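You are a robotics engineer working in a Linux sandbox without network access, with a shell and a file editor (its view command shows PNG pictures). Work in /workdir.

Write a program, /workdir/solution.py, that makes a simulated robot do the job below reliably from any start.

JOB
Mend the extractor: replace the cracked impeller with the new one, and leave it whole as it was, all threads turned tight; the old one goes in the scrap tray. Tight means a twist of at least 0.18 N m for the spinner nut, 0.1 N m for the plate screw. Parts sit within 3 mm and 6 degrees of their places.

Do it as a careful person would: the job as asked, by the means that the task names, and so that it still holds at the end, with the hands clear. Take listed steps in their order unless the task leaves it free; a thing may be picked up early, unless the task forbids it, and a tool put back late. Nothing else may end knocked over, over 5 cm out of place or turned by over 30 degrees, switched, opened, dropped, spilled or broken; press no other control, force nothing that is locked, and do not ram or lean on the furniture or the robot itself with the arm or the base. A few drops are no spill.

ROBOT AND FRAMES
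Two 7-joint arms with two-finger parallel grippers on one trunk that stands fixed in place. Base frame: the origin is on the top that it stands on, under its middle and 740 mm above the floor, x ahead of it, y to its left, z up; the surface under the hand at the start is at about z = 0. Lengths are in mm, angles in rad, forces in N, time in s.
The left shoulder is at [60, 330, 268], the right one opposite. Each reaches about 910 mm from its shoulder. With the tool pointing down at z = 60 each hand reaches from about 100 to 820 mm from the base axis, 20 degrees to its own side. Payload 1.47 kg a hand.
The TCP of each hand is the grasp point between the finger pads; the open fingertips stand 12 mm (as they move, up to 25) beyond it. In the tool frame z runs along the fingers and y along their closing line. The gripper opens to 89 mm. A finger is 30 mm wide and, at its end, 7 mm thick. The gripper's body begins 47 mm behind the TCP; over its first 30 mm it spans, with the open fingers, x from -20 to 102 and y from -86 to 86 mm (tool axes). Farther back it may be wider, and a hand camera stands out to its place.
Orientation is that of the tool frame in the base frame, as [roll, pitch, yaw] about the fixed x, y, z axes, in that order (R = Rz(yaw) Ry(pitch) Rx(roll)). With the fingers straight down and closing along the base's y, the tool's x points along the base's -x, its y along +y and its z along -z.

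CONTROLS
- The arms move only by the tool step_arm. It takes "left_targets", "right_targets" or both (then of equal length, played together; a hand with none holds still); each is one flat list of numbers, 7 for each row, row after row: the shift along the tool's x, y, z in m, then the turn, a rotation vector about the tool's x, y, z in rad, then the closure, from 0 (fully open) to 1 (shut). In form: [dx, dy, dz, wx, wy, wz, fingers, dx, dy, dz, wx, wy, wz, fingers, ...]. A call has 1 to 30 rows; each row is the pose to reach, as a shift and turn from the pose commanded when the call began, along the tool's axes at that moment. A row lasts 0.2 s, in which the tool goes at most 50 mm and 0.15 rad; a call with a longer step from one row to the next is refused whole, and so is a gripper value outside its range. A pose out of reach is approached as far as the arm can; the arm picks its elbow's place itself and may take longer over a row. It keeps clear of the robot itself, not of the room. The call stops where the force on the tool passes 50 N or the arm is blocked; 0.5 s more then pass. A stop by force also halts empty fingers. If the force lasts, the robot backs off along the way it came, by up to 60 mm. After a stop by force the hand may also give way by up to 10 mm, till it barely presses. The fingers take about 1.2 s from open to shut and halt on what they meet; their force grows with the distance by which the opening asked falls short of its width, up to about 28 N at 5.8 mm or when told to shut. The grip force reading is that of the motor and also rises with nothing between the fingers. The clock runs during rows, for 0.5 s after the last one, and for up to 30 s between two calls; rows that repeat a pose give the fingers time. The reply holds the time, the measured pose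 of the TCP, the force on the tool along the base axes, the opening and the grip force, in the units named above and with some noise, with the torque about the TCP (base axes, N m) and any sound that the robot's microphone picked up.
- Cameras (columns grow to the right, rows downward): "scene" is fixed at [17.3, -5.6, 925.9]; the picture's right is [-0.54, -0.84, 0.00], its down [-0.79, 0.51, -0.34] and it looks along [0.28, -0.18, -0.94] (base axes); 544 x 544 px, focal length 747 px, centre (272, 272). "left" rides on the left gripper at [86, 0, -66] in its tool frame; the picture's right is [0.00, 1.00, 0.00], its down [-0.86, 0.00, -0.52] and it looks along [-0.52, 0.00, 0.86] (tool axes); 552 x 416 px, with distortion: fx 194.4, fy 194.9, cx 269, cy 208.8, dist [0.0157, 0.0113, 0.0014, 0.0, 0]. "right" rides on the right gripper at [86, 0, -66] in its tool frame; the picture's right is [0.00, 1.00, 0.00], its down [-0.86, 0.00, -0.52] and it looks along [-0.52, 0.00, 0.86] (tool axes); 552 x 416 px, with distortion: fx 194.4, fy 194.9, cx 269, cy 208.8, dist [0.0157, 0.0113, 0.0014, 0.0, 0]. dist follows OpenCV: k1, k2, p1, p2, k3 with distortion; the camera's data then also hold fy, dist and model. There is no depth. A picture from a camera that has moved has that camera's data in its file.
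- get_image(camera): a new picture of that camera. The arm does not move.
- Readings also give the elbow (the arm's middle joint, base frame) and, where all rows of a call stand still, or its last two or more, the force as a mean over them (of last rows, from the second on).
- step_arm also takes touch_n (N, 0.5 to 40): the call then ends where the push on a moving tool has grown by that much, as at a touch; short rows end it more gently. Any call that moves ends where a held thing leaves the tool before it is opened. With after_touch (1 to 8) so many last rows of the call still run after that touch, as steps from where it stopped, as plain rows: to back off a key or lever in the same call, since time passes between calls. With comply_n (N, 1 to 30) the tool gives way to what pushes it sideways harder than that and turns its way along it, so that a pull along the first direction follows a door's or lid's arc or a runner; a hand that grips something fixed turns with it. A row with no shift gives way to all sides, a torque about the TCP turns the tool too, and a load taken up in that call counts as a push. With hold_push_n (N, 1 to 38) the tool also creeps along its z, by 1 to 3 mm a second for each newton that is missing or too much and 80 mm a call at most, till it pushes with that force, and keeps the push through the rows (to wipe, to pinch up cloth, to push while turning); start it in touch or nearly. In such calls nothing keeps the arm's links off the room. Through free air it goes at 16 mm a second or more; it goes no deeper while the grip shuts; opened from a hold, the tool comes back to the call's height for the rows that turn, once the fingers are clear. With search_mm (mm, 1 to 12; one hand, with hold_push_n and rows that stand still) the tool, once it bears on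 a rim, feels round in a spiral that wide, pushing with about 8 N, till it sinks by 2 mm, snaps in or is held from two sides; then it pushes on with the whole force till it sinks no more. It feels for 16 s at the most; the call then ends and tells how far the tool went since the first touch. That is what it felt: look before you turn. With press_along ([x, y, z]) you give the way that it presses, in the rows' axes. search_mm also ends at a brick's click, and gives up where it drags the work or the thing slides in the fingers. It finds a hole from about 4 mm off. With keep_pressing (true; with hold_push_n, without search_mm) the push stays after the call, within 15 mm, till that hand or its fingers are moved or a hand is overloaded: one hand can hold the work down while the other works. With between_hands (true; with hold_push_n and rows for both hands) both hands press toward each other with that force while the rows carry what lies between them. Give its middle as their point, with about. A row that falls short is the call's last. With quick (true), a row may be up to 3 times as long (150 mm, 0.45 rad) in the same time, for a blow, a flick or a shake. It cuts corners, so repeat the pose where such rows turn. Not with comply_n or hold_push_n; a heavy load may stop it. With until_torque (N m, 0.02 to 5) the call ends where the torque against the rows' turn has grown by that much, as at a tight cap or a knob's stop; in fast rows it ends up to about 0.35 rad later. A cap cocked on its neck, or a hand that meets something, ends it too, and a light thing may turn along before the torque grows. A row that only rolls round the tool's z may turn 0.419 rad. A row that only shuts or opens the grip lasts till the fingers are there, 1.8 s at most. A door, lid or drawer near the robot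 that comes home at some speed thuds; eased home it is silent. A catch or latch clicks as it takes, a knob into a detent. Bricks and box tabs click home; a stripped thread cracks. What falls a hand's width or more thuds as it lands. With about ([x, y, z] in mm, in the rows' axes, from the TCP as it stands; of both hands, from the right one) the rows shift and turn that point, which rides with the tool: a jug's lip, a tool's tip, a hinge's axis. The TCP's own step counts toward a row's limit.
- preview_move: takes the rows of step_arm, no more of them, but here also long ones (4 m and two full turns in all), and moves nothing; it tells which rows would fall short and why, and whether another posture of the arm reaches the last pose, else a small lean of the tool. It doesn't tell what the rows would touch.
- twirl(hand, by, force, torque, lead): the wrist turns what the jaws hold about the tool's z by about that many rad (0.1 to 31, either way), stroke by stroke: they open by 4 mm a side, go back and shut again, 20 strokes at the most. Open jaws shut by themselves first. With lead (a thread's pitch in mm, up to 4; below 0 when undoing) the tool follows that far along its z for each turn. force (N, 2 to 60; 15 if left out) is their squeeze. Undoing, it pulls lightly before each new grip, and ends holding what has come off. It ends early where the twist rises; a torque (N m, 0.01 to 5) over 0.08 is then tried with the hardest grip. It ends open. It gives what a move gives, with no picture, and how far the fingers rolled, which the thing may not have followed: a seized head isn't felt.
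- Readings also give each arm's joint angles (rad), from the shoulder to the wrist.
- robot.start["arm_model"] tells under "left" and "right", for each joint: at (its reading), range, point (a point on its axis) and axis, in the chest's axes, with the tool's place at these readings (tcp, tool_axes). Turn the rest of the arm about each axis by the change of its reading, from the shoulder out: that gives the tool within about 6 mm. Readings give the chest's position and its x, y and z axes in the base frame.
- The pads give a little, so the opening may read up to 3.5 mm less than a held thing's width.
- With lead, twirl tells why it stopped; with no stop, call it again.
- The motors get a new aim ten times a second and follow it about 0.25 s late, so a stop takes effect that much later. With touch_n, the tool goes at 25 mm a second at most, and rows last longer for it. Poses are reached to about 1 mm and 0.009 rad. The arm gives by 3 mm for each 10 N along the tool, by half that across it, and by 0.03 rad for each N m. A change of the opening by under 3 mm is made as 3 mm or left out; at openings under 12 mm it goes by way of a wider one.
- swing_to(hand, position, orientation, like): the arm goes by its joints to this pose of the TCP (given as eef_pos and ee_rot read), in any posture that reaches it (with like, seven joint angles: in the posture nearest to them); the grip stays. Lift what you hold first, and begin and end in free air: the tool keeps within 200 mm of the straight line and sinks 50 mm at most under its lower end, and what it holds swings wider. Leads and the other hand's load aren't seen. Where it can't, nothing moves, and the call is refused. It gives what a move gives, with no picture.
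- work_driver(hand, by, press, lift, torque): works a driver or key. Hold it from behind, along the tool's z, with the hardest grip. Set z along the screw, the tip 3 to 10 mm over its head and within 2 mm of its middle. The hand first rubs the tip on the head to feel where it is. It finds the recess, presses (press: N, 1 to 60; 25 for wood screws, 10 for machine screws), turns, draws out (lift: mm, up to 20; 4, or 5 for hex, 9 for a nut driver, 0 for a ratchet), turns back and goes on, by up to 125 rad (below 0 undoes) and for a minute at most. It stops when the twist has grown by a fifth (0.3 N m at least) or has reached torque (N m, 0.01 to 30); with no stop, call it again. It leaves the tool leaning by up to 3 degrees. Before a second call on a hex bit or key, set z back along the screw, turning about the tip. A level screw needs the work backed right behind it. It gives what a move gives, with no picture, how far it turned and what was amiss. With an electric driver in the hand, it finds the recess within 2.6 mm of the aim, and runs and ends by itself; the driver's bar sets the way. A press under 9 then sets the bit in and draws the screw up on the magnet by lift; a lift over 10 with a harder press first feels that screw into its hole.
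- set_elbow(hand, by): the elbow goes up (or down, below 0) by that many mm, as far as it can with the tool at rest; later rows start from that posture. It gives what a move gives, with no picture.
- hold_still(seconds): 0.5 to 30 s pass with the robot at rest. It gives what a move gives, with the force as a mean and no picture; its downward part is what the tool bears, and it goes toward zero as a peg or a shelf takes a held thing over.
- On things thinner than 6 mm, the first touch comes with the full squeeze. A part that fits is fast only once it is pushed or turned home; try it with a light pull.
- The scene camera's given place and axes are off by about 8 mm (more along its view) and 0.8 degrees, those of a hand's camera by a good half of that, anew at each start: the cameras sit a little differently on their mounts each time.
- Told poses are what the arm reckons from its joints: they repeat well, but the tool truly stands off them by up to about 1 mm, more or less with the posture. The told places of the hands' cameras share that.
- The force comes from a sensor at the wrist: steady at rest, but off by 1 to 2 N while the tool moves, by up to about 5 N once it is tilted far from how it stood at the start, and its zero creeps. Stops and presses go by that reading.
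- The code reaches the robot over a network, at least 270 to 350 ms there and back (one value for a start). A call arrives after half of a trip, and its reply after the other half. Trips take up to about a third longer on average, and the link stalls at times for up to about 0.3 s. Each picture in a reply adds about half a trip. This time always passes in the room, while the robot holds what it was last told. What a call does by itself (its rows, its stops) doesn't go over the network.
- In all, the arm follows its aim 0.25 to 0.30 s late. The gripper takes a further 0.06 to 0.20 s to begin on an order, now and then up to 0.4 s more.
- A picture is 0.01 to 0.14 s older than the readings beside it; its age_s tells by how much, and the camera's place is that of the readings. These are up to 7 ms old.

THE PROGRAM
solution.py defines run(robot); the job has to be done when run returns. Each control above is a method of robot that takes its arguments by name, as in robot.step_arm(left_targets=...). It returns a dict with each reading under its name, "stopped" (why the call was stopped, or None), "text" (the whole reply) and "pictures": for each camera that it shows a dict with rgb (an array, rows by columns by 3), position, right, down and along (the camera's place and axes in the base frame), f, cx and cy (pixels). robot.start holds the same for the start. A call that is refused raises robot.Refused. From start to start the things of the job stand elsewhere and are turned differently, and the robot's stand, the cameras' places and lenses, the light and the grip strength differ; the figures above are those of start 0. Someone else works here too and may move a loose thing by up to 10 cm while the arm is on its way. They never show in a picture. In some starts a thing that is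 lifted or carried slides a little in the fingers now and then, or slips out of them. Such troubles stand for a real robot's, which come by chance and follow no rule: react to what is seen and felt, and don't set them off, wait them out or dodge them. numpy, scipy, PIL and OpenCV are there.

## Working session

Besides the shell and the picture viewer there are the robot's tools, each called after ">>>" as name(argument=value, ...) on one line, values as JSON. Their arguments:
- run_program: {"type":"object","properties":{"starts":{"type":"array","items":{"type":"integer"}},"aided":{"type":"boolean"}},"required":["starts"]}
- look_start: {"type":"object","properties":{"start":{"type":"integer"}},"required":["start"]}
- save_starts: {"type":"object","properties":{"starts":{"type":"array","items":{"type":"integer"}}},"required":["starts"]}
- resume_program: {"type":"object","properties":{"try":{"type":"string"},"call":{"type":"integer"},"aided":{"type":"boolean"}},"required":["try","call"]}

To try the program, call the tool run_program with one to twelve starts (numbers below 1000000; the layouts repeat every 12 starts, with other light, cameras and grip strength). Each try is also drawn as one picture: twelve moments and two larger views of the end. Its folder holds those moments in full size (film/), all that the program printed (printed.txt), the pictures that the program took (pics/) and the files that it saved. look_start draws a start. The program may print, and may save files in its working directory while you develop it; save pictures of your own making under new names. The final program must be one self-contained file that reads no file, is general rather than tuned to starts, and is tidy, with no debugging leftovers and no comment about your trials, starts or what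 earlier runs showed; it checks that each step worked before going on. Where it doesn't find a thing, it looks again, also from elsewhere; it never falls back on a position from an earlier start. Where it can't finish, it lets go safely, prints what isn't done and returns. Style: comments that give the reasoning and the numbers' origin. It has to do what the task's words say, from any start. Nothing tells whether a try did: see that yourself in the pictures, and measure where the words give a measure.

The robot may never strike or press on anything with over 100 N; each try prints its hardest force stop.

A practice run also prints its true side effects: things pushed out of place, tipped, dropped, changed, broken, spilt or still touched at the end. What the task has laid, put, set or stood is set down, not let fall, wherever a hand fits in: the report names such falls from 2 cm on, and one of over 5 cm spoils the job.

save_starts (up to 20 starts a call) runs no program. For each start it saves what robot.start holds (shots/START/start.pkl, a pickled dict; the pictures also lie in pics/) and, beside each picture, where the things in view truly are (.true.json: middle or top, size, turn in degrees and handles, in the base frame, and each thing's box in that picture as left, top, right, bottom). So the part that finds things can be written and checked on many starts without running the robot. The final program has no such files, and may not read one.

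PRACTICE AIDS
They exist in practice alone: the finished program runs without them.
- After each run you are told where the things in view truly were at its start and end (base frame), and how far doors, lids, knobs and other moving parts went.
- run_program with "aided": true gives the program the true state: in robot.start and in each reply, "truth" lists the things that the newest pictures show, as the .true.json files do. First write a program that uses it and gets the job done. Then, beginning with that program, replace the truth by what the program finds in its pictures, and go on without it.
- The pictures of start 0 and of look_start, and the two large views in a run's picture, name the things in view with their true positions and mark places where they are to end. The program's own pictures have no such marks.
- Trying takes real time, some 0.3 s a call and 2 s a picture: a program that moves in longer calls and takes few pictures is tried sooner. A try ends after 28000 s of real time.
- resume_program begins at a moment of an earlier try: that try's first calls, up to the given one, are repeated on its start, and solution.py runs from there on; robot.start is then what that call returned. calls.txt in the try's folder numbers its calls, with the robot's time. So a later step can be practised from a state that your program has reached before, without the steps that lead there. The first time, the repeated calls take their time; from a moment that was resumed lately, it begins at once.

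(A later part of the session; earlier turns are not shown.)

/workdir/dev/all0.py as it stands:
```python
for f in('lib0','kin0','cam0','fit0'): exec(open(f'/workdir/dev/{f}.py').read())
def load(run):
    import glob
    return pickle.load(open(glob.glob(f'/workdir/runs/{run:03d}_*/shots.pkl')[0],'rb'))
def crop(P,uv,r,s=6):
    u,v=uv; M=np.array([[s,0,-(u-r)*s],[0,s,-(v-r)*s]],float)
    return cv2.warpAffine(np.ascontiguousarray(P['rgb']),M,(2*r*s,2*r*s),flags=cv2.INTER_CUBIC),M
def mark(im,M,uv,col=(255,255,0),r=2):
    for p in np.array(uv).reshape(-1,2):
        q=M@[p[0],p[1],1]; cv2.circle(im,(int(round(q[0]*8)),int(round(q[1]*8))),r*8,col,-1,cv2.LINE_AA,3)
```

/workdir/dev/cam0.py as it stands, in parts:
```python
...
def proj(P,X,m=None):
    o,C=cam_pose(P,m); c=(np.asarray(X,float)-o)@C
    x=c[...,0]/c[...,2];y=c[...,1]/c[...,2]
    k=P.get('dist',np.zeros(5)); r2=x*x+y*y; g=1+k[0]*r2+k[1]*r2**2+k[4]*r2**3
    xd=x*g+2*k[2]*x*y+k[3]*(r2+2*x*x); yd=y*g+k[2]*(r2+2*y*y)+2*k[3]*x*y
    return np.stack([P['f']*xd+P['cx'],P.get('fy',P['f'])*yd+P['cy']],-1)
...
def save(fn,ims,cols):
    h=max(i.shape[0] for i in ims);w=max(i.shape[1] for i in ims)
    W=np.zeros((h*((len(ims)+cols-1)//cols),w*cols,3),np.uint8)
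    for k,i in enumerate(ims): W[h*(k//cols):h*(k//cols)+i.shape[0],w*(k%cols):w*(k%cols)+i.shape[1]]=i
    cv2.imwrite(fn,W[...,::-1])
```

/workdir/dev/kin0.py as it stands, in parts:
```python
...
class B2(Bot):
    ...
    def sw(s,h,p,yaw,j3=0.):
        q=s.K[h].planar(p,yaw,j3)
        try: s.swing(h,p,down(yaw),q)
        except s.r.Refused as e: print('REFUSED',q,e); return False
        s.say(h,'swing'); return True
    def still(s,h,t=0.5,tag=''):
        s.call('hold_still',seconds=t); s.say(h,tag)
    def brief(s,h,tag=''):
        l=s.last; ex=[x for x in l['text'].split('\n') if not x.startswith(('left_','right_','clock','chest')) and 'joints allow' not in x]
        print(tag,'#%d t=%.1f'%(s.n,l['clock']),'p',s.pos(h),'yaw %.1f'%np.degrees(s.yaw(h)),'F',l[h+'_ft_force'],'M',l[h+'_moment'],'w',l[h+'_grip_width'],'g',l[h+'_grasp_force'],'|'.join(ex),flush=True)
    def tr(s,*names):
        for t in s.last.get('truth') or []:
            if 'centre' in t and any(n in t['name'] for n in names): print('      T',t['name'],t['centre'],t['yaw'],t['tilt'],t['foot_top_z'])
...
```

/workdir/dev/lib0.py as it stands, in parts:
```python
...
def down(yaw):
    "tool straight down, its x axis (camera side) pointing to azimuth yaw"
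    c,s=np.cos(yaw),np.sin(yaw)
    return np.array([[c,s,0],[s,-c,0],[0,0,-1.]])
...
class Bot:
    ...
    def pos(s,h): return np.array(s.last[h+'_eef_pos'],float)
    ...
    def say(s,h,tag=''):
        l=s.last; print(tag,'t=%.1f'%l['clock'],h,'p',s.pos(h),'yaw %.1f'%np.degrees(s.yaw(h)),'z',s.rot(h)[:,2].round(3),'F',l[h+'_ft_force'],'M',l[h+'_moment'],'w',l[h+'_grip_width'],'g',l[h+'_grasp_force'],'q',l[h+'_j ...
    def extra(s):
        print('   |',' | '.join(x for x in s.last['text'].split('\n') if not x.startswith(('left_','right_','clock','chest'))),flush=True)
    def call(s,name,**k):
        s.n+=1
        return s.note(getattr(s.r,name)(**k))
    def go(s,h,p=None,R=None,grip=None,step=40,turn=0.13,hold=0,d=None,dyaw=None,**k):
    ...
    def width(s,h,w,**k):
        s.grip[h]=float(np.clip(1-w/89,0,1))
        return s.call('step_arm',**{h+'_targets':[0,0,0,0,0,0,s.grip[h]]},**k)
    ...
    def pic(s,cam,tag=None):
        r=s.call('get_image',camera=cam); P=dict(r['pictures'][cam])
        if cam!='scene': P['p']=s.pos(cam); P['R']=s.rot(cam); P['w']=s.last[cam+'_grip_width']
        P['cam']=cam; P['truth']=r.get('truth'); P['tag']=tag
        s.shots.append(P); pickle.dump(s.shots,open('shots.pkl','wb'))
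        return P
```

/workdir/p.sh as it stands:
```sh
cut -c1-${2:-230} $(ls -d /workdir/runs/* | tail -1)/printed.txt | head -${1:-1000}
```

View /workdir/v1.png

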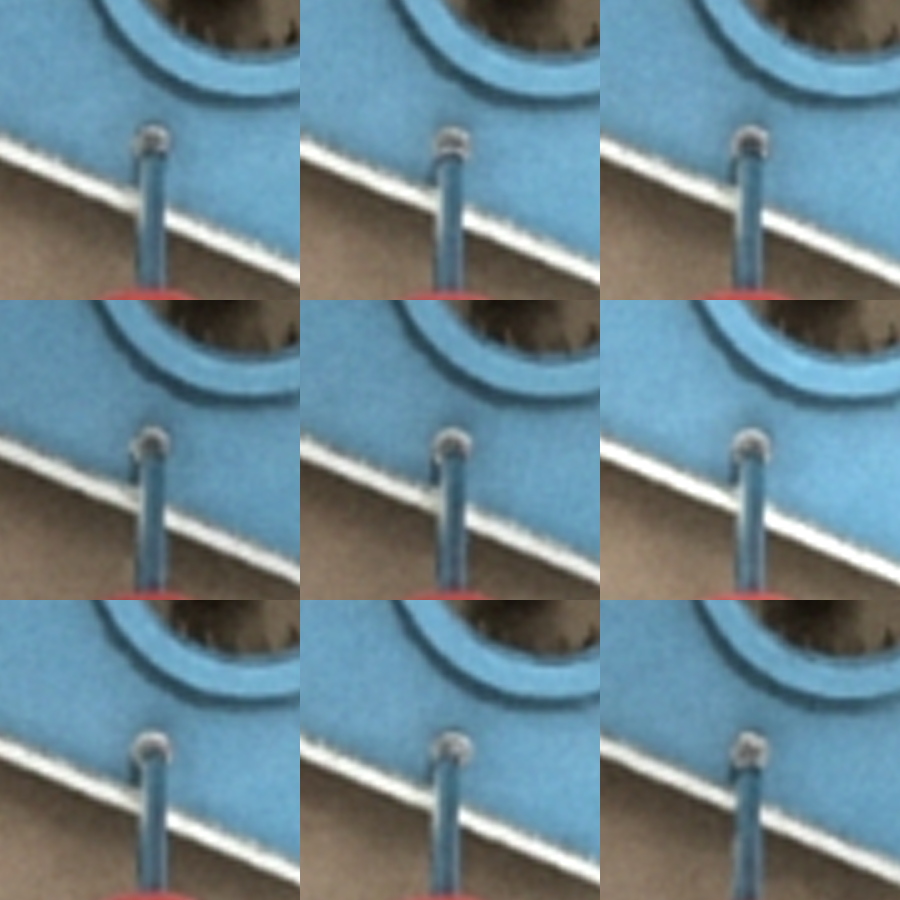

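```bash
cd /workdir; cat > dev/e9.py <<'E'
def run(robot):
    b=B2(robot); R='right'; b.grip[R]=1.
    def rows(lst,**k):
        out=[]
        for dx,dy,dz,w in lst: out+=[dx/1000,dy/1000,dz/1000,0,0,w,1.]
        t=time.time()
        try: b.call('step_arm',right_targets=[float(x) for x in out],**k)
        except robot.Refused as e: print('REFUSED',e); return
        b.brief(R,'rt %.1f'%(time.time()-t))
    b.still(R)
    b.go(R,d=[0,0,15]); b.go(R,dyaw=np.radians(-90))
    b.go(R,[127.4,-11.1,255],down(np.radians(78))); b.say(R); b.extra()
    for sg in(1,-1):
        out=[]
        for i in range(1,11): out+=[0,0,0,0,0,sg*.35*i,1.]
        print(robot.preview_move(right_targets=out)['text'])
    b.pic(R); b.pic('scene')
    b.go(R,dyaw=np.radians(-140)); b.say(R); b.extra()
    b.go(R,[127.4,-11.1,236]); b.say(R);b.pic(R)
    rows([(0,0,0,0)]*5,hold_push_n=7)
    A=np.pi; a=A/8
    for k in range(14):
        rows([(0,0,0,0)]+[(0,0,0,-a*i) for i in range(1,9)]+[(0,0,0,-A)],hold_push_n=7)
        if k==13: break
        rows([(0,0,-7,0)]*2+[(0,0,-7,a*i) for i in range(1,9)]+[(0,0,-7,A),(0,0,-3,A)]); print(b.last['right_joint angles'])
        if k%4==0: b.pic(R); b.tr('plate screw')
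    rows([(0,0,-20,0)]*2)
    b.pic(R); b.tr('plate screw')
E
cat dev/lib0.py dev/kin0.py dev/e9.py > solution.py; tail -2 runs/015*/calls.txt
```

```text
145 250.9 s step_arm
146 251.2 s get_image
```

>>> resume_program(try="015_start6", call=146, aided=true)

```text
start 6: the program ran to its end; ended at 352 s after 45 calls; force stops 0; side effects: xf driver is still touched; picture: runs/016_start6/film.png
truly, at the start (base frame, mm): fan housing middle [185.0, -31.0, 31.0], turned -36.0 degrees; new impeller middle [210.0, 236.0, 17.0], turned -102.0 degrees; inlet plate middle [175.0, -45.0, 59.0], turned -36.0 degrees; plate screw middle [225.0, -81.0, 51.0], turned -36.0 degrees; fan grille middle [175.0, -45.0, 73.0], turned -36.0 degrees; cracked impeller middle [175.0, -45.0, 29.0], turned -36.0 degrees; scrap tray top [270.0, -271.0, 4.0], turned -83.0 degrees; cross screwdriver middle [198.0, -421.0, 114.0], turned -98.0 degrees; fan leaflet middle [495.0, -136.0, 133.0], turned -89.0 degrees; scrap tray middle [270.0, -271.0, 15.0], turned -83.0 degrees; screwdriver stand middle [170.0, -449.0, 43.0], turned -93.0 degrees
truly, at the end (base frame, mm): fan housing middle [187.0, -34.0, 31.0], turned -36.0 degrees; new impeller middle [210.0, 236.0, 17.0], turned -102.0 degrees; inlet plate middle [177.0, -48.0, 59.0], turned -36.0 degrees; spinner nut middle [177.0, -48.0, 52.0], turned -36.0 degrees; plate screw middle [128.0, -7.0, 59.0], turned -138.0 degrees; fan grille middle [380.0, 201.0, 16.0], turned 0.0 degrees; cracked impeller middle [177.0, -48.0, 29.0], turned -36.0 degrees; scrap tray top [270.0, -271.0, 4.0], turned -83.0 degrees; cross screwdriver middle [130.0, -10.0, 181.0], turned 24.0 degrees; scrap tray middle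 [270.0, -271.0, 15.0], turned -83.0 degrees; fan leaflet middle [495.0, -136.0, 133.0], turned -89.0 degrees
32. ] yaw -62.1 F [0.3, -0.4, -0.7] M [0.05, -0.02, 0.0] w 29.2 g 27.7 
[0.281, -0.84, 0.862, 2.457, 0.616, 1.356, 1.878]
rt 7.4 #25 t=305.9 p [127.7 -10.6 232.4] yaw 117.6 F [-0.4, -1.0, 5.6] M [-0.07, 0.06, -0.02] w 29.2 g 28.0 
rt 5.8 #26 t=309.1 p [127.8 -11.8 231.9] yaw -61.9 F [-0.7, 0.2, -0.1] M [0.07, 0.04, 0.0] w 29.2 g 28.1 
[0.298, -0.822, 0.85, 2.459, 0.6, 1.346, 1.887]
rt 7.9 #27 t=312.1 p [127.2 -10.5 232.8] yaw 118.0 F [-1.2, -0.5, 5.4] M [-0.02, 0.18, -0.01] w 29.2 g 27.6 
rt 5.6 #28 t=315.3 p [127.6 -11.9 232.7] yaw -62.1 F [-0.2, 0.4, -0.2] M [0.04, -0.01, 0.0] w 29.2 g 27.7 
[0.311, -0.812, 0.843, 2.459, 0.59, 1.34, 1.899]
rt 7.9 #29 t=318.4 p [127.3 -10.6 233.2] yaw 117.7 F [-1.2, -1.0, 7.4] M [-0.09, 0.22, -0.02] w 29.2 g 27.8 
rt 6.0 #30 t=321.6 p [127.9 -12.  233.2] yaw -62.0 F [-0.4, 0.5, 0.2] M [0.07, 0.01, 0.0] w 29.2 g 27.7 
[0.319, -0.806, 0.836, 2.459, 0.583, 1.337, 1.902]
      T plate screw [128.0, -12.0, 55.0] 34.0 0 [46.0, 64.0]
      T plate screw [226.0, -83.0, 57.0] -173.0 0 [48.0, 66.0]
rt 8.2 #32 t=325.1 p [127.3 -10.8 233.7] yaw 118.0 F [-1.3, -0.6, 5.7] M [0.01, 0.19, -0.01] w 29.2 g 28.2 
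rt 5.5 #33 t=328.3 p [127.4 -11.8 233.5] yaw -62.0 F [0.1, -0.3, 0.3] M [0.03, -0.04, 0.0] w 29.2 g 28.0 
[0.325, -0.803, 0.834, 2.457, 0.578, 1.335, 1.911]
rt 8.0 #34 t=331.3 p [127.7 -11.  234.1] yaw 117.9 F [-1.2, -0.9, 8.0] M [-0.16, 0.14, -0.01] w 29.2 g 27.7 
rt 5.7 #35 t=334.5 p [127.5 -12.6 234. ] yaw -62.1 F [-0.6, 0.5, 0.9] M [0.08, 0.03, 0.0] w 29.2 g 27.8 
[0.332, -0.803, 0.827, 2.461, 0.576, 1.333, 1.911]
rt 8.2 #36 t=337.6 p [127.6 -11.2 234.8] yaw 117.7 F [-0.5, -0.9, 6.2] M [-0.06, 0.06, 0.01] w 29.2 g 27.7 
rt 5.8 #37 t=340.8 p [127.7 -11.7 234.9] yaw -62.0 F [-0.3, 0.1, -0.7] M [0.02, 0.03, 0.0] w 29.2 g 27.3 
[0.332, -0.796, 0.827, 2.454, 0.571, 1.335, 1.916]
rt 8.7 #38 t=343.8 p [127.8 -11.  235.1] yaw 118.0 F [-0.4, -0.7, 5.4] M [-0.13, 0.05, 0.0] w 29.2 g 27.7 
rt 5.5 #39 t=347.0 p [128.1 -11.7 235. ] yaw -62.1 F [-0.2, -0.6, 1.6] M [-0.07, 0.01, 0.0] w 29.2 g 28.1 
[0.335, -0.794, 0.826, 2.454, 0.567, 1.333, 1.92]
      T plate screw [128.0, -12.0, 57.0] 38.0 0 [48.0, 66.0]
      T plate screw [226.0, -83.0, 57.0] -173.0 0 [48.0, 66.0]
rt 8.2 #41 t=350.5 p [127.9 -11.2 235.1] yaw 117.9 F [-0.9, -0.4, 5.9] M [-0.09, 0.15, 0.0] w 29.2 g 27.9 
rt 2.7 #42 t=351.7 p [127.2 -12.1 251.1] yaw 117.8 F [-0.2, -0.2, -0.4] M [0.02, -0.03, 0.0] w 29.2 g 27.5 
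      T plate screw [128.0, -7.0, 59.0] -138.0 69 [50.0, 69.0]
```

```bash
cd /workdir; ./p.sh 45 400 | grep -v "^\[" ; cat > t.py <<'E'
exec(open('dev/all0.py').read())
S=load(16)
ims=[]
for P in S:
    if P['cam']=='scene': continue
    uv=proj(P,[127.5,-11.5,65],np.load('m6r.npy'))
    ims.append(crop(P,uv,30,5)[0])
save('v1.png',ims,4)
E
python3 t.py
```

```text
 t=252.9 right p [225.6 -83.  247.4] yaw 168.3 z [ 0.  0. -1.] F [0.0, -0.1, -0.7] M [0.02, -0.02, 0.0] w 29.5 g 27.8 q [1.012, -0.62, -0.028, 2.534, -0.017, 1.227, -1.941] stop None
 t=257.5 right p [126.8 -10.7 254.8] yaw 77.9 z [ 0. -0. -1.] F [0.2, -0.2, -1.1] M [0.04, 0.01, -0.01] w 29.5 g 27.9 q [0.749, -0.593, 0.51, 2.429, 0.288, 1.26, -0.267] stop None
   | right joints allow a turn about the tool's z of: [4.014, -4.014]
every row is in reach
every row is in reach
 t=261.3 right p [127.2 -10.6 254.3] yaw -62.0 z [ 0.  0. -1.] F [-0.1, -0.2, -0.6] M [0.02, -0.03, 0.0] w 29.5 g 28.0 q [0.195, -0.904, 0.866, 2.393, 0.646, 1.463, 1.826] stop None
   | right joints allow a turn about the tool's z of: [1.571, -6.283]
 t=262.3 right p [127.4 -11.8 235.8] yaw -62.0 z [ 0. -0. -1.] F [-0.3, -0.4, -0.5] M [0.04, -0.04, 0.0] w 29.5 g 28.3 q [0.202, -0.908, 0.894, 2.44, 0.67, 1.417, 1.819] stop None
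rt 3.0 #10 t=264.5 p [127.2 -11.1 230.2] yaw -62.0 F [-0.2, -1.2, 8.3] M [-0.17, 0.02, 0.0] w 29.5 g 27.2 
rt 7.7 #11 t=267.5 p [127.1 -10.  229.7] yaw 118.0 F [-1.7, -0.1, 8.0] M [0.12, 0.31, -0.01] w 29.5 g 28.1 
rt 5.7 #12 t=270.7 p [127.8 -10.9 229.3] yaw -62.0 F [-0.4, 0.3, 1.5] M [0.17, 0.06, 0.0] w 29.5 g 27.8 
      T plate screw [128.0, -11.0, 51.0] 118.0 0 [42.0, 60.0]
      T plate screw [226.0, -83.0, 57.0] -173.0 0 [48.0, 66.0]
rt 8.2 #14 t=274.2 p [127.5 -10.6 230.4] yaw 118.1 F [-1.0, 0.0, 6.3] M [0.04, 0.21, -0.02] w 29.5 g 27.9 
rt 4.8 #15 t=277.4 p [127.5 -11.1 230.9] yaw -61.9 F [-0.1, 0.1, 0.9] M [0.11, 0.02, 0.0] w 29.2 g 28.3 
rt 7.9 #16 t=280.4 p [127.4 -10.5 231.4] yaw 118.0 F [0.6, 0.6, 5.8] M [0.08, -0.04, 0.0] w 29.2 g 28.3 
rt 5.3 #17 t=283.6 p [127.6 -11.4 231.3] yaw -61.9 F [0.3, -0.5, 0.3] M [0.0, 0.09, 0.01] w 29.2 g 27.9 
rt 8.1 #18 t=286.6 p [127.7 -10.4 230.9] yaw 118.1 F [-0.2, -0.7, 6.7] M [-0.08, 0.03, 0.01] w 29.2 g 27.8 
rt 5.6 #19 t=289.8 p [127.4 -11.6 230.5] yaw -62.0 F [-0.3, -0.1, -0.9] M [0.08, 0.02, 0.01] w 29.2 g 26.9 
rt 8.4 #20 t=292.9 p [127.7 -10.6 231.4] yaw 117.9 F [-1.8, -0.2, 7.0] M [0.05, 0.34, 0.0] w 29.2 g 27.5 
rt 6.1 #21 t=296.1 p [127.9 -11.3 231.2] yaw -62.0 F [-0.2, -0.4, 0.9] M [0.04, 0.08, 0.0] w 29.2 g 27.1 
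      T plate screw [128.0, -11.0, 53.0] 38.0 0 [44.0, 62.0]
      T plate screw [226.0, -83.0, 57.0] -173.0 0 [48.0, 66.0]
rt 8.1 #23 t=299.6 p [127.6 -10.9 232.1] yaw 117.8 F [-1.0, -0.6, 6.0] M [0.02, 0.09, -0.01] w 29.2 g 27.4 
rt 5.2 #24 t=302.8 p [127.3 -11.7 232. ] yaw -62.1 F [0.3, -0.4, -0.7] M [0.05, -0.02, 0.0] w 29.2 g 27.7 
rt 7.4 #25 t=305.9 p [127.7 -10.6 232.4] yaw 117.6 F [-0.4, -1.0, 5.6] M [-0.07, 0.06, -0.02] w 29.2 g 28.0 
rt 5.8 #26 t=309.1 p [127.8 -11.8 231.9] yaw -61.9 F [-0.7, 0.2, -0.1] M [0.07, 0.04, 0.0] w 29.2 g 28.1 
rt 7.9 #27 t=312.1 p [127.2 -10.5 232.8] yaw 118.0 F [-1.2, -0.5, 5.4] M [-0.02, 0.18, -0.01] w 29.2 g 27.6 
rt 5.6 #28 t=315.3 p [127.6 -11.9 232.7] yaw -62.1 F [-0.2, 0.4, -0.2] M [0.04, -0.01, 0.0] w 29.2 g 27.7 
rt 7.9 #29 t=318.4 p [127.3 -10.6 233.2] yaw 117.7 F [-1.2, -1.0, 7.4] M [-0.09, 0.22, -0.02] w 29.2 g 27.8 
rt 6.0 #30 t=321.6 p [127.9 -12.  233.2] yaw -62.0 F [-0.4, 0.5, 0.2] M [0.07, 0.01, 0.0] w 29.2 g 27.7 
      T plate screw [128.0, -12.0, 55.0] 34.0 0 [46.0, 64.0]
      T plate screw [226.0, -83.0, 57.0] -173.0 0 [48.0, 66.0]
rt 8.2 #32 t=325.1 p [127.3 -10.8 233.7] yaw 118.0 F [-1.3, -0.6, 5.7] M [0.01, 0.19, -0.01] w 29.2 g 28.2 
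rt 5.5 #33 t=328.3 p [127.4 -11.8 233.5] yaw -62.0 F [0.1, -0.3, 0.3] M [0.03, -0.04, 0.0] w 29.2 g 28.0 
```

View /workdir/v1.png

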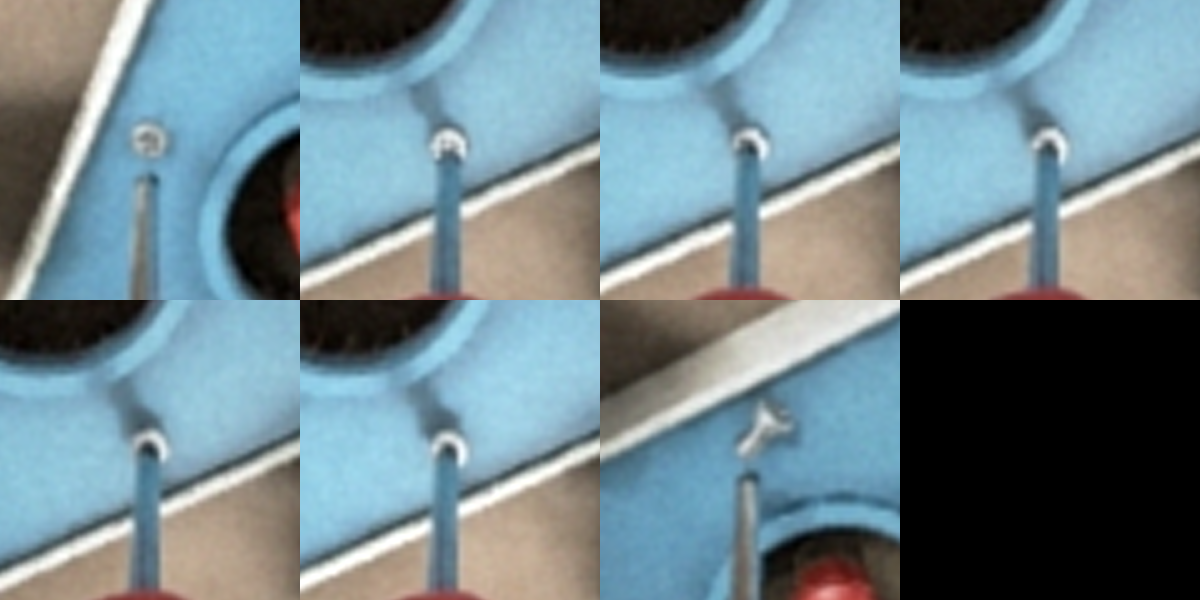

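```bash
cd /workdir; tail -6 runs/016*/calls.txt; cat > dev/e10.py <<'E'
def run(robot):
    b=B2(robot); R='right'; b.grip[R]=1.
    def rows(lst,**k):
        out=[]
        for dx,dy,dz,w in lst: out+=[dx/1000,dy/1000,dz/1000,0,0,w,1.]
        t=time.time()
        try: b.call('step_arm',right_targets=[float(x) for x in out],**k)
        except robot.Refused as e: print('REFUSED',e); return
        b.brief(R,'rt %.1f'%(time.time()-t))
    b.still(R)
    for k in range(9):
        rows([(0,0,-1,0),(0,0,-2,0),(0,0,-3,0)]); b.pic(R); b.tr('plate screw')
E
cat dev/lib0.py dev/kin0.py dev/e10.py > solution.py
```

```text
186 343.8 s step_arm
187 347.0 s step_arm
188 347.3 s get_image
189 350.5 s step_arm
190 351.7 s step_arm
191 352.0 s get_image
```

>>> resume_program(try="016_start6", call=189, aided=true)

```text
start 6: the program ran to its end; ended at 369 s after 19 calls; force stops 0; side effects: xf driver is still touched; picture: runs/017_start6/film.png
truly, at the start (base frame, mm): fan housing middle [185.0, -31.0, 31.0], turned -36.0 degrees; new impeller middle [210.0, 236.0, 17.0], turned -102.0 degrees; inlet plate middle [175.0, -45.0, 59.0], turned -36.0 degrees; plate screw middle [225.0, -81.0, 51.0], turned -36.0 degrees; fan grille middle [175.0, -45.0, 73.0], turned -36.0 degrees; cracked impeller middle [175.0, -45.0, 29.0], turned -36.0 degrees; scrap tray top [270.0, -271.0, 4.0], turned -83.0 degrees; cross screwdriver middle [198.0, -421.0, 114.0], turned -98.0 degrees; fan leaflet middle [495.0, -136.0, 133.0], turned -89.0 degrees; scrap tray middle [270.0, -271.0, 15.0], turned -83.0 degrees; screwdriver stand middle [170.0, -449.0, 43.0], turned -93.0 degrees
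truly, at the end (base frame, mm): fan housing middle [187.0, -33.0, 31.0], turned -36.0 degrees; new impeller middle [210.0, 236.0, 17.0], turned -102.0 degrees; inlet plate middle [177.0, -47.0, 59.0], turned -36.0 degrees; spinner nut middle [177.0, -47.0, 52.0], turned -36.0 degrees; plate screw middle [128.0, -12.0, 57.0], turned -52.0 degrees; plate screw middle [226.0, -83.0, 57.0], turned -173.0 degrees; fan grille middle [380.0, 201.0, 16.0], turned 0.0 degrees; cracked impeller middle [177.0, -47.0, 29.0], turned -36.0 degrees; scrap tray top [270.0, -271.0, 4.0], turned -83.0 degrees; cross screwdriver middle [131.0, -10.0, 189.0], turned 22.0 degrees; scrap tray middle [270.0, -271.0, 15.0], turned -83.0 degrees; fan leaflet middle [495.0, -136.0, 133.0], turned -89.0 degrees
 t=351.8 right p [127.3 -11.3 233.4] yaw 117.8 z [ 0.    0.01 -1.  ] F [-0.2, -0.5, 6.2] M [-0.11, 0.04, 0.0] w 29.2 g 27.9 q [1.023, -0.529, 0.297, 2.494, 0.161, 1.155, -0.84] stop None
rt 2.9 #2 t=353.2 p [127.5 -11.8 233.4] yaw 117.8 F [-0.5, 0.3, 0.8] M [0.06, -0.01, 0.0] w 29.2 g 27.4 
      T plate screw [128.0, -12.0, 57.0] -56.0 0 [48.0, 66.0]
      T plate screw [226.0, -83.0, 57.0] -173.0 0 [48.0, 66.0]
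rt 3.2 #4 t=355.1 p [127.6 -12.1 235.4] yaw 117.8 F [-0.1, -0.1, -0.8] M [0.01, -0.02, 0.0] w 29.2 g 28.1 
      T plate screw [128.0, -12.0, 57.0] -52.0 0 [48.0, 66.0]
      T plate screw [226.0, -83.0, 57.0] -173.0 0 [48.0, 66.0]
rt 1.6 #6 t=357.0 p [127.6 -12.1 239.1] yaw 117.8 F [-0.2, -0.4, -0.7] M [0.06, -0.04, 0.0] w 29.2 g 27.9 
      T plate screw [128.0, -12.0, 57.0] -52.0 0 [48.0, 66.0]
      T plate screw [226.0, -83.0, 57.0] -173.0 0 [48.0, 66.0]
rt 1.6 #8 t=358.9 p [127.4 -12.3 241.6] yaw 117.8 F [0.0, -0.3, -0.7] M [0.03, -0.01, 0.01] w 29.2 g 27.7 
      T plate screw [128.0, -12.0, 57.0] -52.0 0 [48.0, 66.0]
      T plate screw [226.0, -83.0, 57.0] -173.0 0 [48.0, 66.0]
rt 1.7 #10 t=360.7 p [127.5 -12.3 244.4] yaw 117.8 F [-0.1, -0.2, -0.7] M [0.02, -0.02, 0.0] w 29.2 g 27.9 
      T plate screw [128.0, -12.0, 57.0] -52.0 0 [48.0, 66.0]
      T plate screw [226.0, -83.0, 57.0] -173.0 0 [48.0, 66.0]
rt 1.8 #12 t=362.5 p [127.5 -12.1 247.8] yaw 117.8 F [-0.1, -0.2, -0.9] M [0.01, -0.02, -0.01] w 29.2 g 28.1 
      T plate screw [128.0, -12.0, 57.0] -52.0 0 [48.0, 66.0]
      T plate screw [226.0, -83.0, 57.0] -173.0 0 [48.0, 66.0]
rt 1.7 #14 t=364.4 p [127.4 -12.  251.2] yaw 117.8 F [0.0, -0.1, -0.8] M [0.0, -0.02, 0.0] w 29.2 g 28.4 
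      T plate screw [128.0, -12.0, 57.0] -52.0 0 [48.0, 66.0]
      T plate screw [226.0, -83.0, 57.0] -173.0 0 [48.0, 66.0]
rt 1.7 #16 t=366.3 p [127.6 -12.  253.5] yaw 117.8 F [0.1, -0.3, -0.8] M [0.03, 0.02, 0.0] w 29.2 g 27.8 
      T plate screw [128.0, -12.0, 57.0] -52.0 0 [48.0, 66.0]
      T plate screw [226.0, -83.0, 57.0] -173.0 0 [48.0, 66.0]
rt 1.8 #18 t=368.1 p [127.2 -12.3 256.4] yaw 117.8 F [-0.1, 0.1, -0.6] M [-0.02, -0.01, 0.0] w 29.2 g 27.9 
      T plate screw [128.0, -12.0, 57.0] -52.0 0 [48.0, 66.0]
      T plate screw [226.0, -83.0, 57.0] -173.0 0 [48.0, 66.0]
```

```bash
cd /workdir; tail -1 runs/017*/calls.txt; cat > t.py <<'E'
exec(open('dev/all0.py').read())
S=load(17)
for t in S[-1]['truth']: print(t)
E
python3 t.py
cat > dev/e11.py <<'E'
def run(robot):
    b=B2(robot); R='right'; L='left'; b.grip[R]=1.
    b.still(R); b.say(L)
    b.go(R,d=[0,0,30]); 
    b.go(R,[250,-300,290],down(np.radians(-3))); b.say(R)
    b.go(R,[198.4,-417.4,290],down(np.radians(-3))); b.say(R)
    b.go(R,[198.4,-417.4,265],down(np.radians(-3))); b.say(R); b.pic(R); b.tr('driver')
    b.go(R,[198.4,-417.4,240],step=1.5,touch_n=4); b.brief(R)
    b.still(R); b.pic(R);b.tr('driver')
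    if b.pos(R)[2]>250:
        b.call('step_arm',right_targets=[0,0,0,0,0,0,1.]*3,hold_push_n=6,search_mm=4); b.brief(R); b.pic(R);b.tr('driver')
    b.go(R,[b.pos(R)[0],b.pos(R)[1],180],step=4,touch_n=6); b.brief(R); b.pic(R);b.tr('driver')
    b.width(R,60); b.go(R,d=[0,0,90]); b.pic(R);b.tr('driver')
    b.sw(R,[350,-350,280],0.)
    # plate
    yaw=np.radians(-36-45)
    b.sw(L,[177,-47.3,200],yaw); b.width(L,89); b.pic(L)
    b.go(L,[177,-47.3,90],down(yaw)); b.pic(L)
    b.go(L,[177,-47.3,73],down(yaw),step=3,touch_n=6); b.brief(L)
    b.width(L,0); b.brief(L); b.still(L)
    b.go(L,d=[0,0,25],step=2); b.brief(L); b.pic(L); b.tr('plate','hous')
    b.go(L,d=[0,0,30],step=5); b.still(L); b.pic(L); b.tr('plate','hous')
    b.go(L,[230,110,130],step=15); b.still(L); b.pic(L); b.tr('plate','hous')
    for k,y in enumerate((0,60,120)):
        y=np.radians(y)
        p=np.array([177,-47.3,130])-20*np.array([np.cos(y),np.sin(y),0])
        if k==0: b.sw(R,p+[0,0,60],y)
        b.go(R,p,down(y),grip=0.); b.pic(R)
    b.tr('plate','hous','imp','nut')
E
cat dev/lib0.py dev/kin0.py dev/e11.py > solution.py
```

```text
208 368.4 s get_image
{'name': 'fan housing', 'centre': [187.0, -33.0, 31.0], 'size': [160.0, 194.0, 62.0], 'yaw': -36.0, 'tilt': 0, 'foot_top_z': [0.0, 62.0]}
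{'name': 'new impeller', 'centre': [210.0, 236.0, 17.0], 'size': [88.0, 88.0, 34.0], 'yaw': -102.0, 'tilt': 0, 'foot_top_z': [0.0, 34.0]}
{'name': 'inlet plate', 'centre': [177.0, -47.0, 59.0], 'size': [151.0, 151.0, 15.0], 'yaw': -36.0, 'tilt': 0, 'foot_top_z': [52.0, 67.0]}
{'name': 'spinner nut', 'centre': [177.0, -47.0, 52.0], 'size': [28.0, 28.0, 20.0], 'yaw': -36.0, 'tilt': 0, 'foot_top_z': [42.0, 62.0]}
{'name': 'plate screw', 'centre': [128.0, -12.0, 57.0], 'size': [11.0, 11.0, 18.0], 'yaw': -52.0, 'tilt': 0, 'foot_top_z': [48.0, 66.0]}
{'name': 'plate screw', 'centre': [226.0, -83.0, 57.0], 'size': [11.0, 11.0, 18.0], 'yaw': -173.0, 'tilt': 0, 'foot_top_z': [48.0, 66.0]}
{'name': 'fan grille', 'centre': [380.0, 201.0, 16.0], 'size': [160.0, 160.0, 32.0], 'yaw': 0.0, 'tilt': 0, 'foot_top_z': [0.0, 32.0]}
{'name': 'cracked impeller', 'centre': [177.0, -47.0, 29.0], 'size': [88.0, 88.0, 34.0], 'yaw': -36.0, 'tilt': 0, 'foot_top_z': [12.0, 46.0]}
{'name': 'scrap tray', 'top': [270.0, -271.0, 4.0], 'size': [144.0, 124.0], 'yaw': -83.0}
{'name': 'cross screwdriver', 'centre': [130.0, -10.0, 188.0], 'size': [204.0, 34.0, 31.0], 'yaw': 22.0, 'tilt': 87, 'foot_top_z': [85.0, 291.0], 'handles': [[127.0, -12.0, 245.0]]}
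{'name': 'scrap tray', 'centre': [270.0, -271.0, 15.0], 'size': [150.0, 130.0, 30.0], 'yaw': -83.0, 'tilt': 0, 'foot_top_z': [0.0, 30.0]}
{'name': 'fan leaflet', 'centre': [495.0, -136.0, 133.0], 'size': [420.0, 193.0, 265.0], 'yaw': -89.0, 'tilt': 0, 'foot_top_z': [0.0, 265.0]}
```

>>> resume_program(try="017_start6", call=208, aided=true)

```text
start 6: the program ran to its end; ended at 428 s after 38 calls; force stops 1, the hardest at 54 N; side effects: xf plate is still touched; picture: runs/018_start6/film.png
truly, at the start (base frame, mm): fan housing middle [185.0, -31.0, 31.0], turned -36.0 degrees; new impeller middle [210.0, 236.0, 17.0], turned -102.0 degrees; inlet plate middle [175.0, -45.0, 59.0], turned -36.0 degrees; plate screw middle [225.0, -81.0, 51.0], turned -36.0 degrees; fan grille middle [175.0, -45.0, 73.0], turned -36.0 degrees; cracked impeller middle [175.0, -45.0, 29.0], turned -36.0 degrees; scrap tray top [270.0, -271.0, 4.0], turned -83.0 degrees; cross screwdriver middle [198.0, -421.0, 114.0], turned -98.0 degrees; fan leaflet middle [495.0, -136.0, 133.0], turned -89.0 degrees; scrap tray middle [270.0, -271.0, 15.0], turned -83.0 degrees; screwdriver stand middle [170.0, -449.0, 43.0], turned -93.0 degrees
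truly, at the end (base frame, mm): fan housing middle [187.0, -33.0, 31.0], turned -36.0 degrees; new impeller middle [210.0, 236.0, 17.0], turned -102.0 degrees; inlet plate middle [219.0, 118.0, 108.0], turned -42.0 degrees; spinner nut middle [177.0, -47.0, 52.0], turned -36.0 degrees; plate screw middle [173.0, 159.0, 93.0], turned -58.0 degrees; plate screw middle [264.0, 78.0, 105.0], turned -180.0 degrees; fan grille middle [380.0, 201.0, 16.0], turned 0.0 degrees; cracked impeller middle [177.0, -47.0, 29.0], turned -36.0 degrees; scrap tray middle [270.0, -271.0, 15.0], turned -83.0 degrees; fan leaflet middle [495.0, -136.0, 133.0], turned -89.0 degrees; cross screwdriver middle [199.0, -420.0, 114.0], turned -101.0 degrees; screwdriver stand middle [169.0, -449.0, 43.0], turned -93.0 degrees
1] w 60.5 g 0.1 q [-0.066, -0.651, 0.002, 2.463, -0.005, 1.333, -0.065] stop None
swing t=397.4 left p [177.1 -47.3 199.7] yaw -81.1 z [ 0.  0. -1.] F [0.5, 0.2, -0.3] M [-0.05, 0.09, -0.01] w 88.8 g 0.0 q [1.257, -0.215, 0.014, 2.353, -0.002, 1.004, -0.143] stop None
 #21 t=402.6 p [176.8 -48.1  72.4] yaw -81.0 F [0.5, 0.3, -0.1] M [-0.07, 0.09, -0.01] w 88.8 g 0.1 
 #22 t=404.7 p [176.8 -48.1  72.8] yaw -81.1 F [0.6, 0.9, 1.2] M [-0.02, -0.12, 0.05] w 82.0 g 26.7 
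 t=406.0 left p [176.8 -48.1  72.8] yaw -81.0 z [ 0. -0. -1.] F [0.4, 1.1, 1.1] M [-0.13, 0.31, -0.05] w 82.0 g 27.4 q [1.236, 0.033, 0.037, 2.512, -0.009, 0.593, -0.134] stop None
 #24 t=409.4 p [176.9 -47.6  97.2] yaw -81.0 F [0.4, 0.2, -1.5] M [-0.06, 0.08, -0.01] w 82.0 g 27.7 
      T fan housing [187.0, -33.0, 31.0] -36.0 0 [0.0, 62.0]
      T inlet plate [177.0, -47.0, 84.0] -36.0 0 [76.0, 91.0]
      T plate screw [128.0, -12.0, 75.0] -52.0 0 [66.0, 84.0]
      T plate screw [226.0, -84.0, 75.0] -173.0 0 [66.0, 84.0]
 t=413.3 left p [177.  -47.4 127.6] yaw -81.0 z [ 0. -0. -1.] F [0.6, 0.4, -1.4] M [-0.09, 0.11, -0.02] w 82.0 g 27.3 q [1.225, -0.099, 0.045, 2.466, 0.002, 0.771, -0.145] stop None
      T fan housing [187.0, -33.0, 31.0] -36.0 0 [0.0, 62.0]
      T inlet plate [177.0, -47.0, 114.0] -36.0 0 [107.0, 121.0]
      T plate screw [128.0, -12.0, 106.0] -52.0 0 [97.0, 115.0]
      T plate screw [227.0, -83.0, 106.0] -173.0 0 [97.0, 115.0]
 t=418.3 left p [229.6 109.1 129.6] yaw -81.0 z [ 0. -0. -1.] F [0.4, 0.2, -1.3] M [-0.05, 0.07, -0.02] w 82.0 g 27.8 q [1.079, -0.548, -0.173, 2.84, -0.122, 0.843, -0.403] stop None
      T fan housing [187.0, -33.0, 31.0] -36.0 0 [0.0, 62.0]
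      T inlet plate [230.0, 110.0, 116.0] -36.0 0 [109.0, 123.0]
      T plate screw [181.0, 144.0, 108.0] -52.0 0 [99.0, 117.0]
      T plate screw [279.0, 73.0, 108.0] -173.0 0 [99.0, 117.0]
swing t=421.1 right p [156.6 -47.1 189.5] yaw 0.0 z [-0.  0. -1.] F [0.1, 0.1, 0.1] M [-0.01, 0.01, 0.0] w 60.5 g 0.0 q [1.197, -0.562, 0.04, 2.667, 0.026, 1.037, 1.218] stop None
      T fan housing [187.0, -33.0, 31.0] -36.0 0 [0.0, 62.0]
      T new impeller [210.0, 236.0, 17.0] -102.0 0 [0.0, 34.0]
      T inlet plate [219.0, 118.0, 108.0] -42.0 6 [90.0, 125.0]
      T spinner nut [177.0, -47.0, 52.0] -36.0 0 [42.0, 62.0]
      T plate screw [173.0, 159.0, 93.0] -58.0 6 [84.0, 103.0]
      T plate screw [264.0, 78.0, 105.0] -180.0 6 [96.0, 115.0]
      T cracked impeller [177.0, -47.0, 29.0] -36.0 0 [12.0, 46.0]
```

```bash
cd /workdir; ./p.sh 22 330; cat runs/018*/calls.txt | tail -39 | tr '\n' ';'; cat > t.py <<'E'
exec(open('dev/all0.py').read())
S=load(18)
save('v1.png',[P['rgb'] for P in S[-6:]],3)
E
python3 t.py
```

```text
 t=369.8 right p [127.6 -12.4 257.1] yaw 117.8 z [ 0.  0. -1.] F [-0.3, 0.0, -0.7] M [-0.01, -0.05, 0.0] w 29.2 g 27.9 q [1.021, -0.545, 0.286, 2.438, 0.155, 1.232, -0.841] stop None
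 t=369.8 left p [329.9 449.6 299.7] yaw 22.8 z [-0.  0. -1.] F [0.2, 0.4, 0.0] M [-0.07, 0.04, -0.01] w 88.8 g 0.0 q [-0.422, -0.634, 0.005, 2.393, 0.0, 1.384, -0.021] stop None
 t=375.0 right p [ 250.3 -299.9  291.6] yaw -3.0 z [-0.   -0.01 -1.  ] F [-0.1, 0.1, -0.5] M [-0.03, -0.03, 0.0] w 29.2 g 28.0 q [0.175, -1.035, -0.005, 2.611, -0.01, 1.569, 0.225] stop None
 t=376.6 right p [ 198.4 -417.1  288.7] yaw -2.9 z [ 0.  0. -1.] F [-0.2, 0.3, -0.8] M [-0.05, -0.02, 0.0] w 29.2 g 27.9 q [0.061, -1.251, -0.302, 2.641, -0.288, 1.73, -0.033] stop None
 t=377.6 right p [ 198.6 -417.2  265.9] yaw -2.9 z [ 0.  0. -1.] F [-0.2, -0.3, -0.5] M [0.04, -0.04, -0.01] w 29.2 g 28.0 q [0.045, -1.283, -0.321, 2.716, -0.309, 1.686, -0.035] stop None
      T cross screwdriver [199.0, -421.0, 198.0] -99.0 87 [95.0, 301.0]
      T screwdriver stand [170.0, -449.0, 43.0] -93.0 0 [0.0, 85.0]
 #7 t=382.4 p [ 198.2 -417.6  240. ] yaw -2.9 F [-0.2, -0.2, -0.7] M [0.01, -0.03, 0.0] w 29.2 g 27.5 
 t=383.7 right p [ 198.2 -417.5  240.1] yaw -2.9 z [ 0.  0. -1.] F [-0.2, -0.1, -0.5] M [0.0, -0.04, 0.0] w 29.2 g 28.0 q [0.024, -1.316, -0.347, 2.796, -0.337, 1.641, -0.04] stop None
      T cross screwdriver [199.0, -421.0, 172.0] -99.0 87 [69.0, 275.0]
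      T screwdriver stand [169.0, -449.0, 43.0] -93.0 0 [0.0, 85.0]
 #10 t=388.2 p [ 198.8 -417.7  182.1] yaw -3.0 F [-0.6, 0.5, 4.3] M [0.04, 0.09, 0.0] w 29.2 g 28.1 
      T cross screwdriver [199.0, -421.0, 114.0] -101.0 87 [12.0, 217.0]
      T screwdriver stand [169.0, -449.0, 43.0] -93.0 0 [0.0, 85.0]
      T cross screwdriver [199.0, -420.0, 114.0] -101.0 86 [11.0, 217.0]
      T screwdriver stand [169.0, -449.0, 43.0] -93.0 0 [0.0, 85.0]
swing t=394.3 right p [ 350.1 -350.2  279.8] yaw 0.1 z [-0.   -0.01 -1.  ] F [0.3, 0.3, 0.0] M [-0.06, 0.01, -0.01] w 60.5 g 0.1 q [-0.066, -0.651, 0.002, 2.463, -0.005, 1.333, -0.065] stop None
swing t=397.4 left p [177.1 -47.3 199.7] yaw -81.1 z [ 0.  0. -1.] F [0.5, 0.2, -0.3] M [-0.05, 0.09, -0.01] w 88.8 g 0.0 q [1.257, -0.215, 0.014, 2.353, -0.002, 1.004, -0.143] stop None
 #21 t=402.6 p [176.8 -48.1  72.4] yaw -81.0 F [0.5, 0.3, -0.1] M [-0.07, 0.09, -0.01] w 88.8 g 0.1 
 #22 t=404.7 p [176.8 -48.1  72.8] yaw -81.1 F [0.6, 0.9, 1.2] M [-0.02, -0.12, 0.05] w 82.0 g 26.7 
 t=406.0 left p [176.8 -48.1  72.8] yaw -81.0 z [ 0. -0. -1.] F [0.4, 1.1, 1.1] M [-0.13, 0.31, -0.05] w 82.0 g 27.4 q [1.236, 0.033, 0.037, 2.512, -0.009, 0.593, -0.134] stop None
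 #24 t=409.4 p [176.9 -47.6  97.2] yaw -81.0 F [0.4, 0.2, -1.5] M [-0.06, 0.08, -0.01] w 82.0 g 27.7 
208 368.4 s get_image;209 369.8 s hold_still;210 370.8 s step_arm;211 375.0 s step_arm;212 376.6 s step_arm;213 377.6 s step_arm;214 377.9 s get_image;215 382.4 s step_arm;216 383.7 s hold_still;217 384.0 s get_image;218 388.2 s step_arm;219 388.5 s get_image;220 390.6 s step_arm;221 392.2 s step_arm;222 392.5 s get_image;223 394.3 s swing_to;224 397.4 s swing_to;225 398.4 s step_arm;226 398.6 s get_image;227 400.2 s step_arm;228 400.5 s get_image;229 402.6 s step_arm;230 404.7 s step_arm;231 406.0 s hold_still;232 409.4 s step_arm;233 409.7 s get_image;234 412.0 s step_arm;235 413.3 s hold_still;236 413.6 s get_image;237 417.0 s step_arm;238 418.3 s hold_still;239 418.6 s get_image;240 421.1 s swing_to;241 422.3 s step_arm;242 422.6 s get_image;243 425.4 s step_arm;244 425.7 s get_image;245 427.4 s step_arm;246 427.7 s get_image;
```

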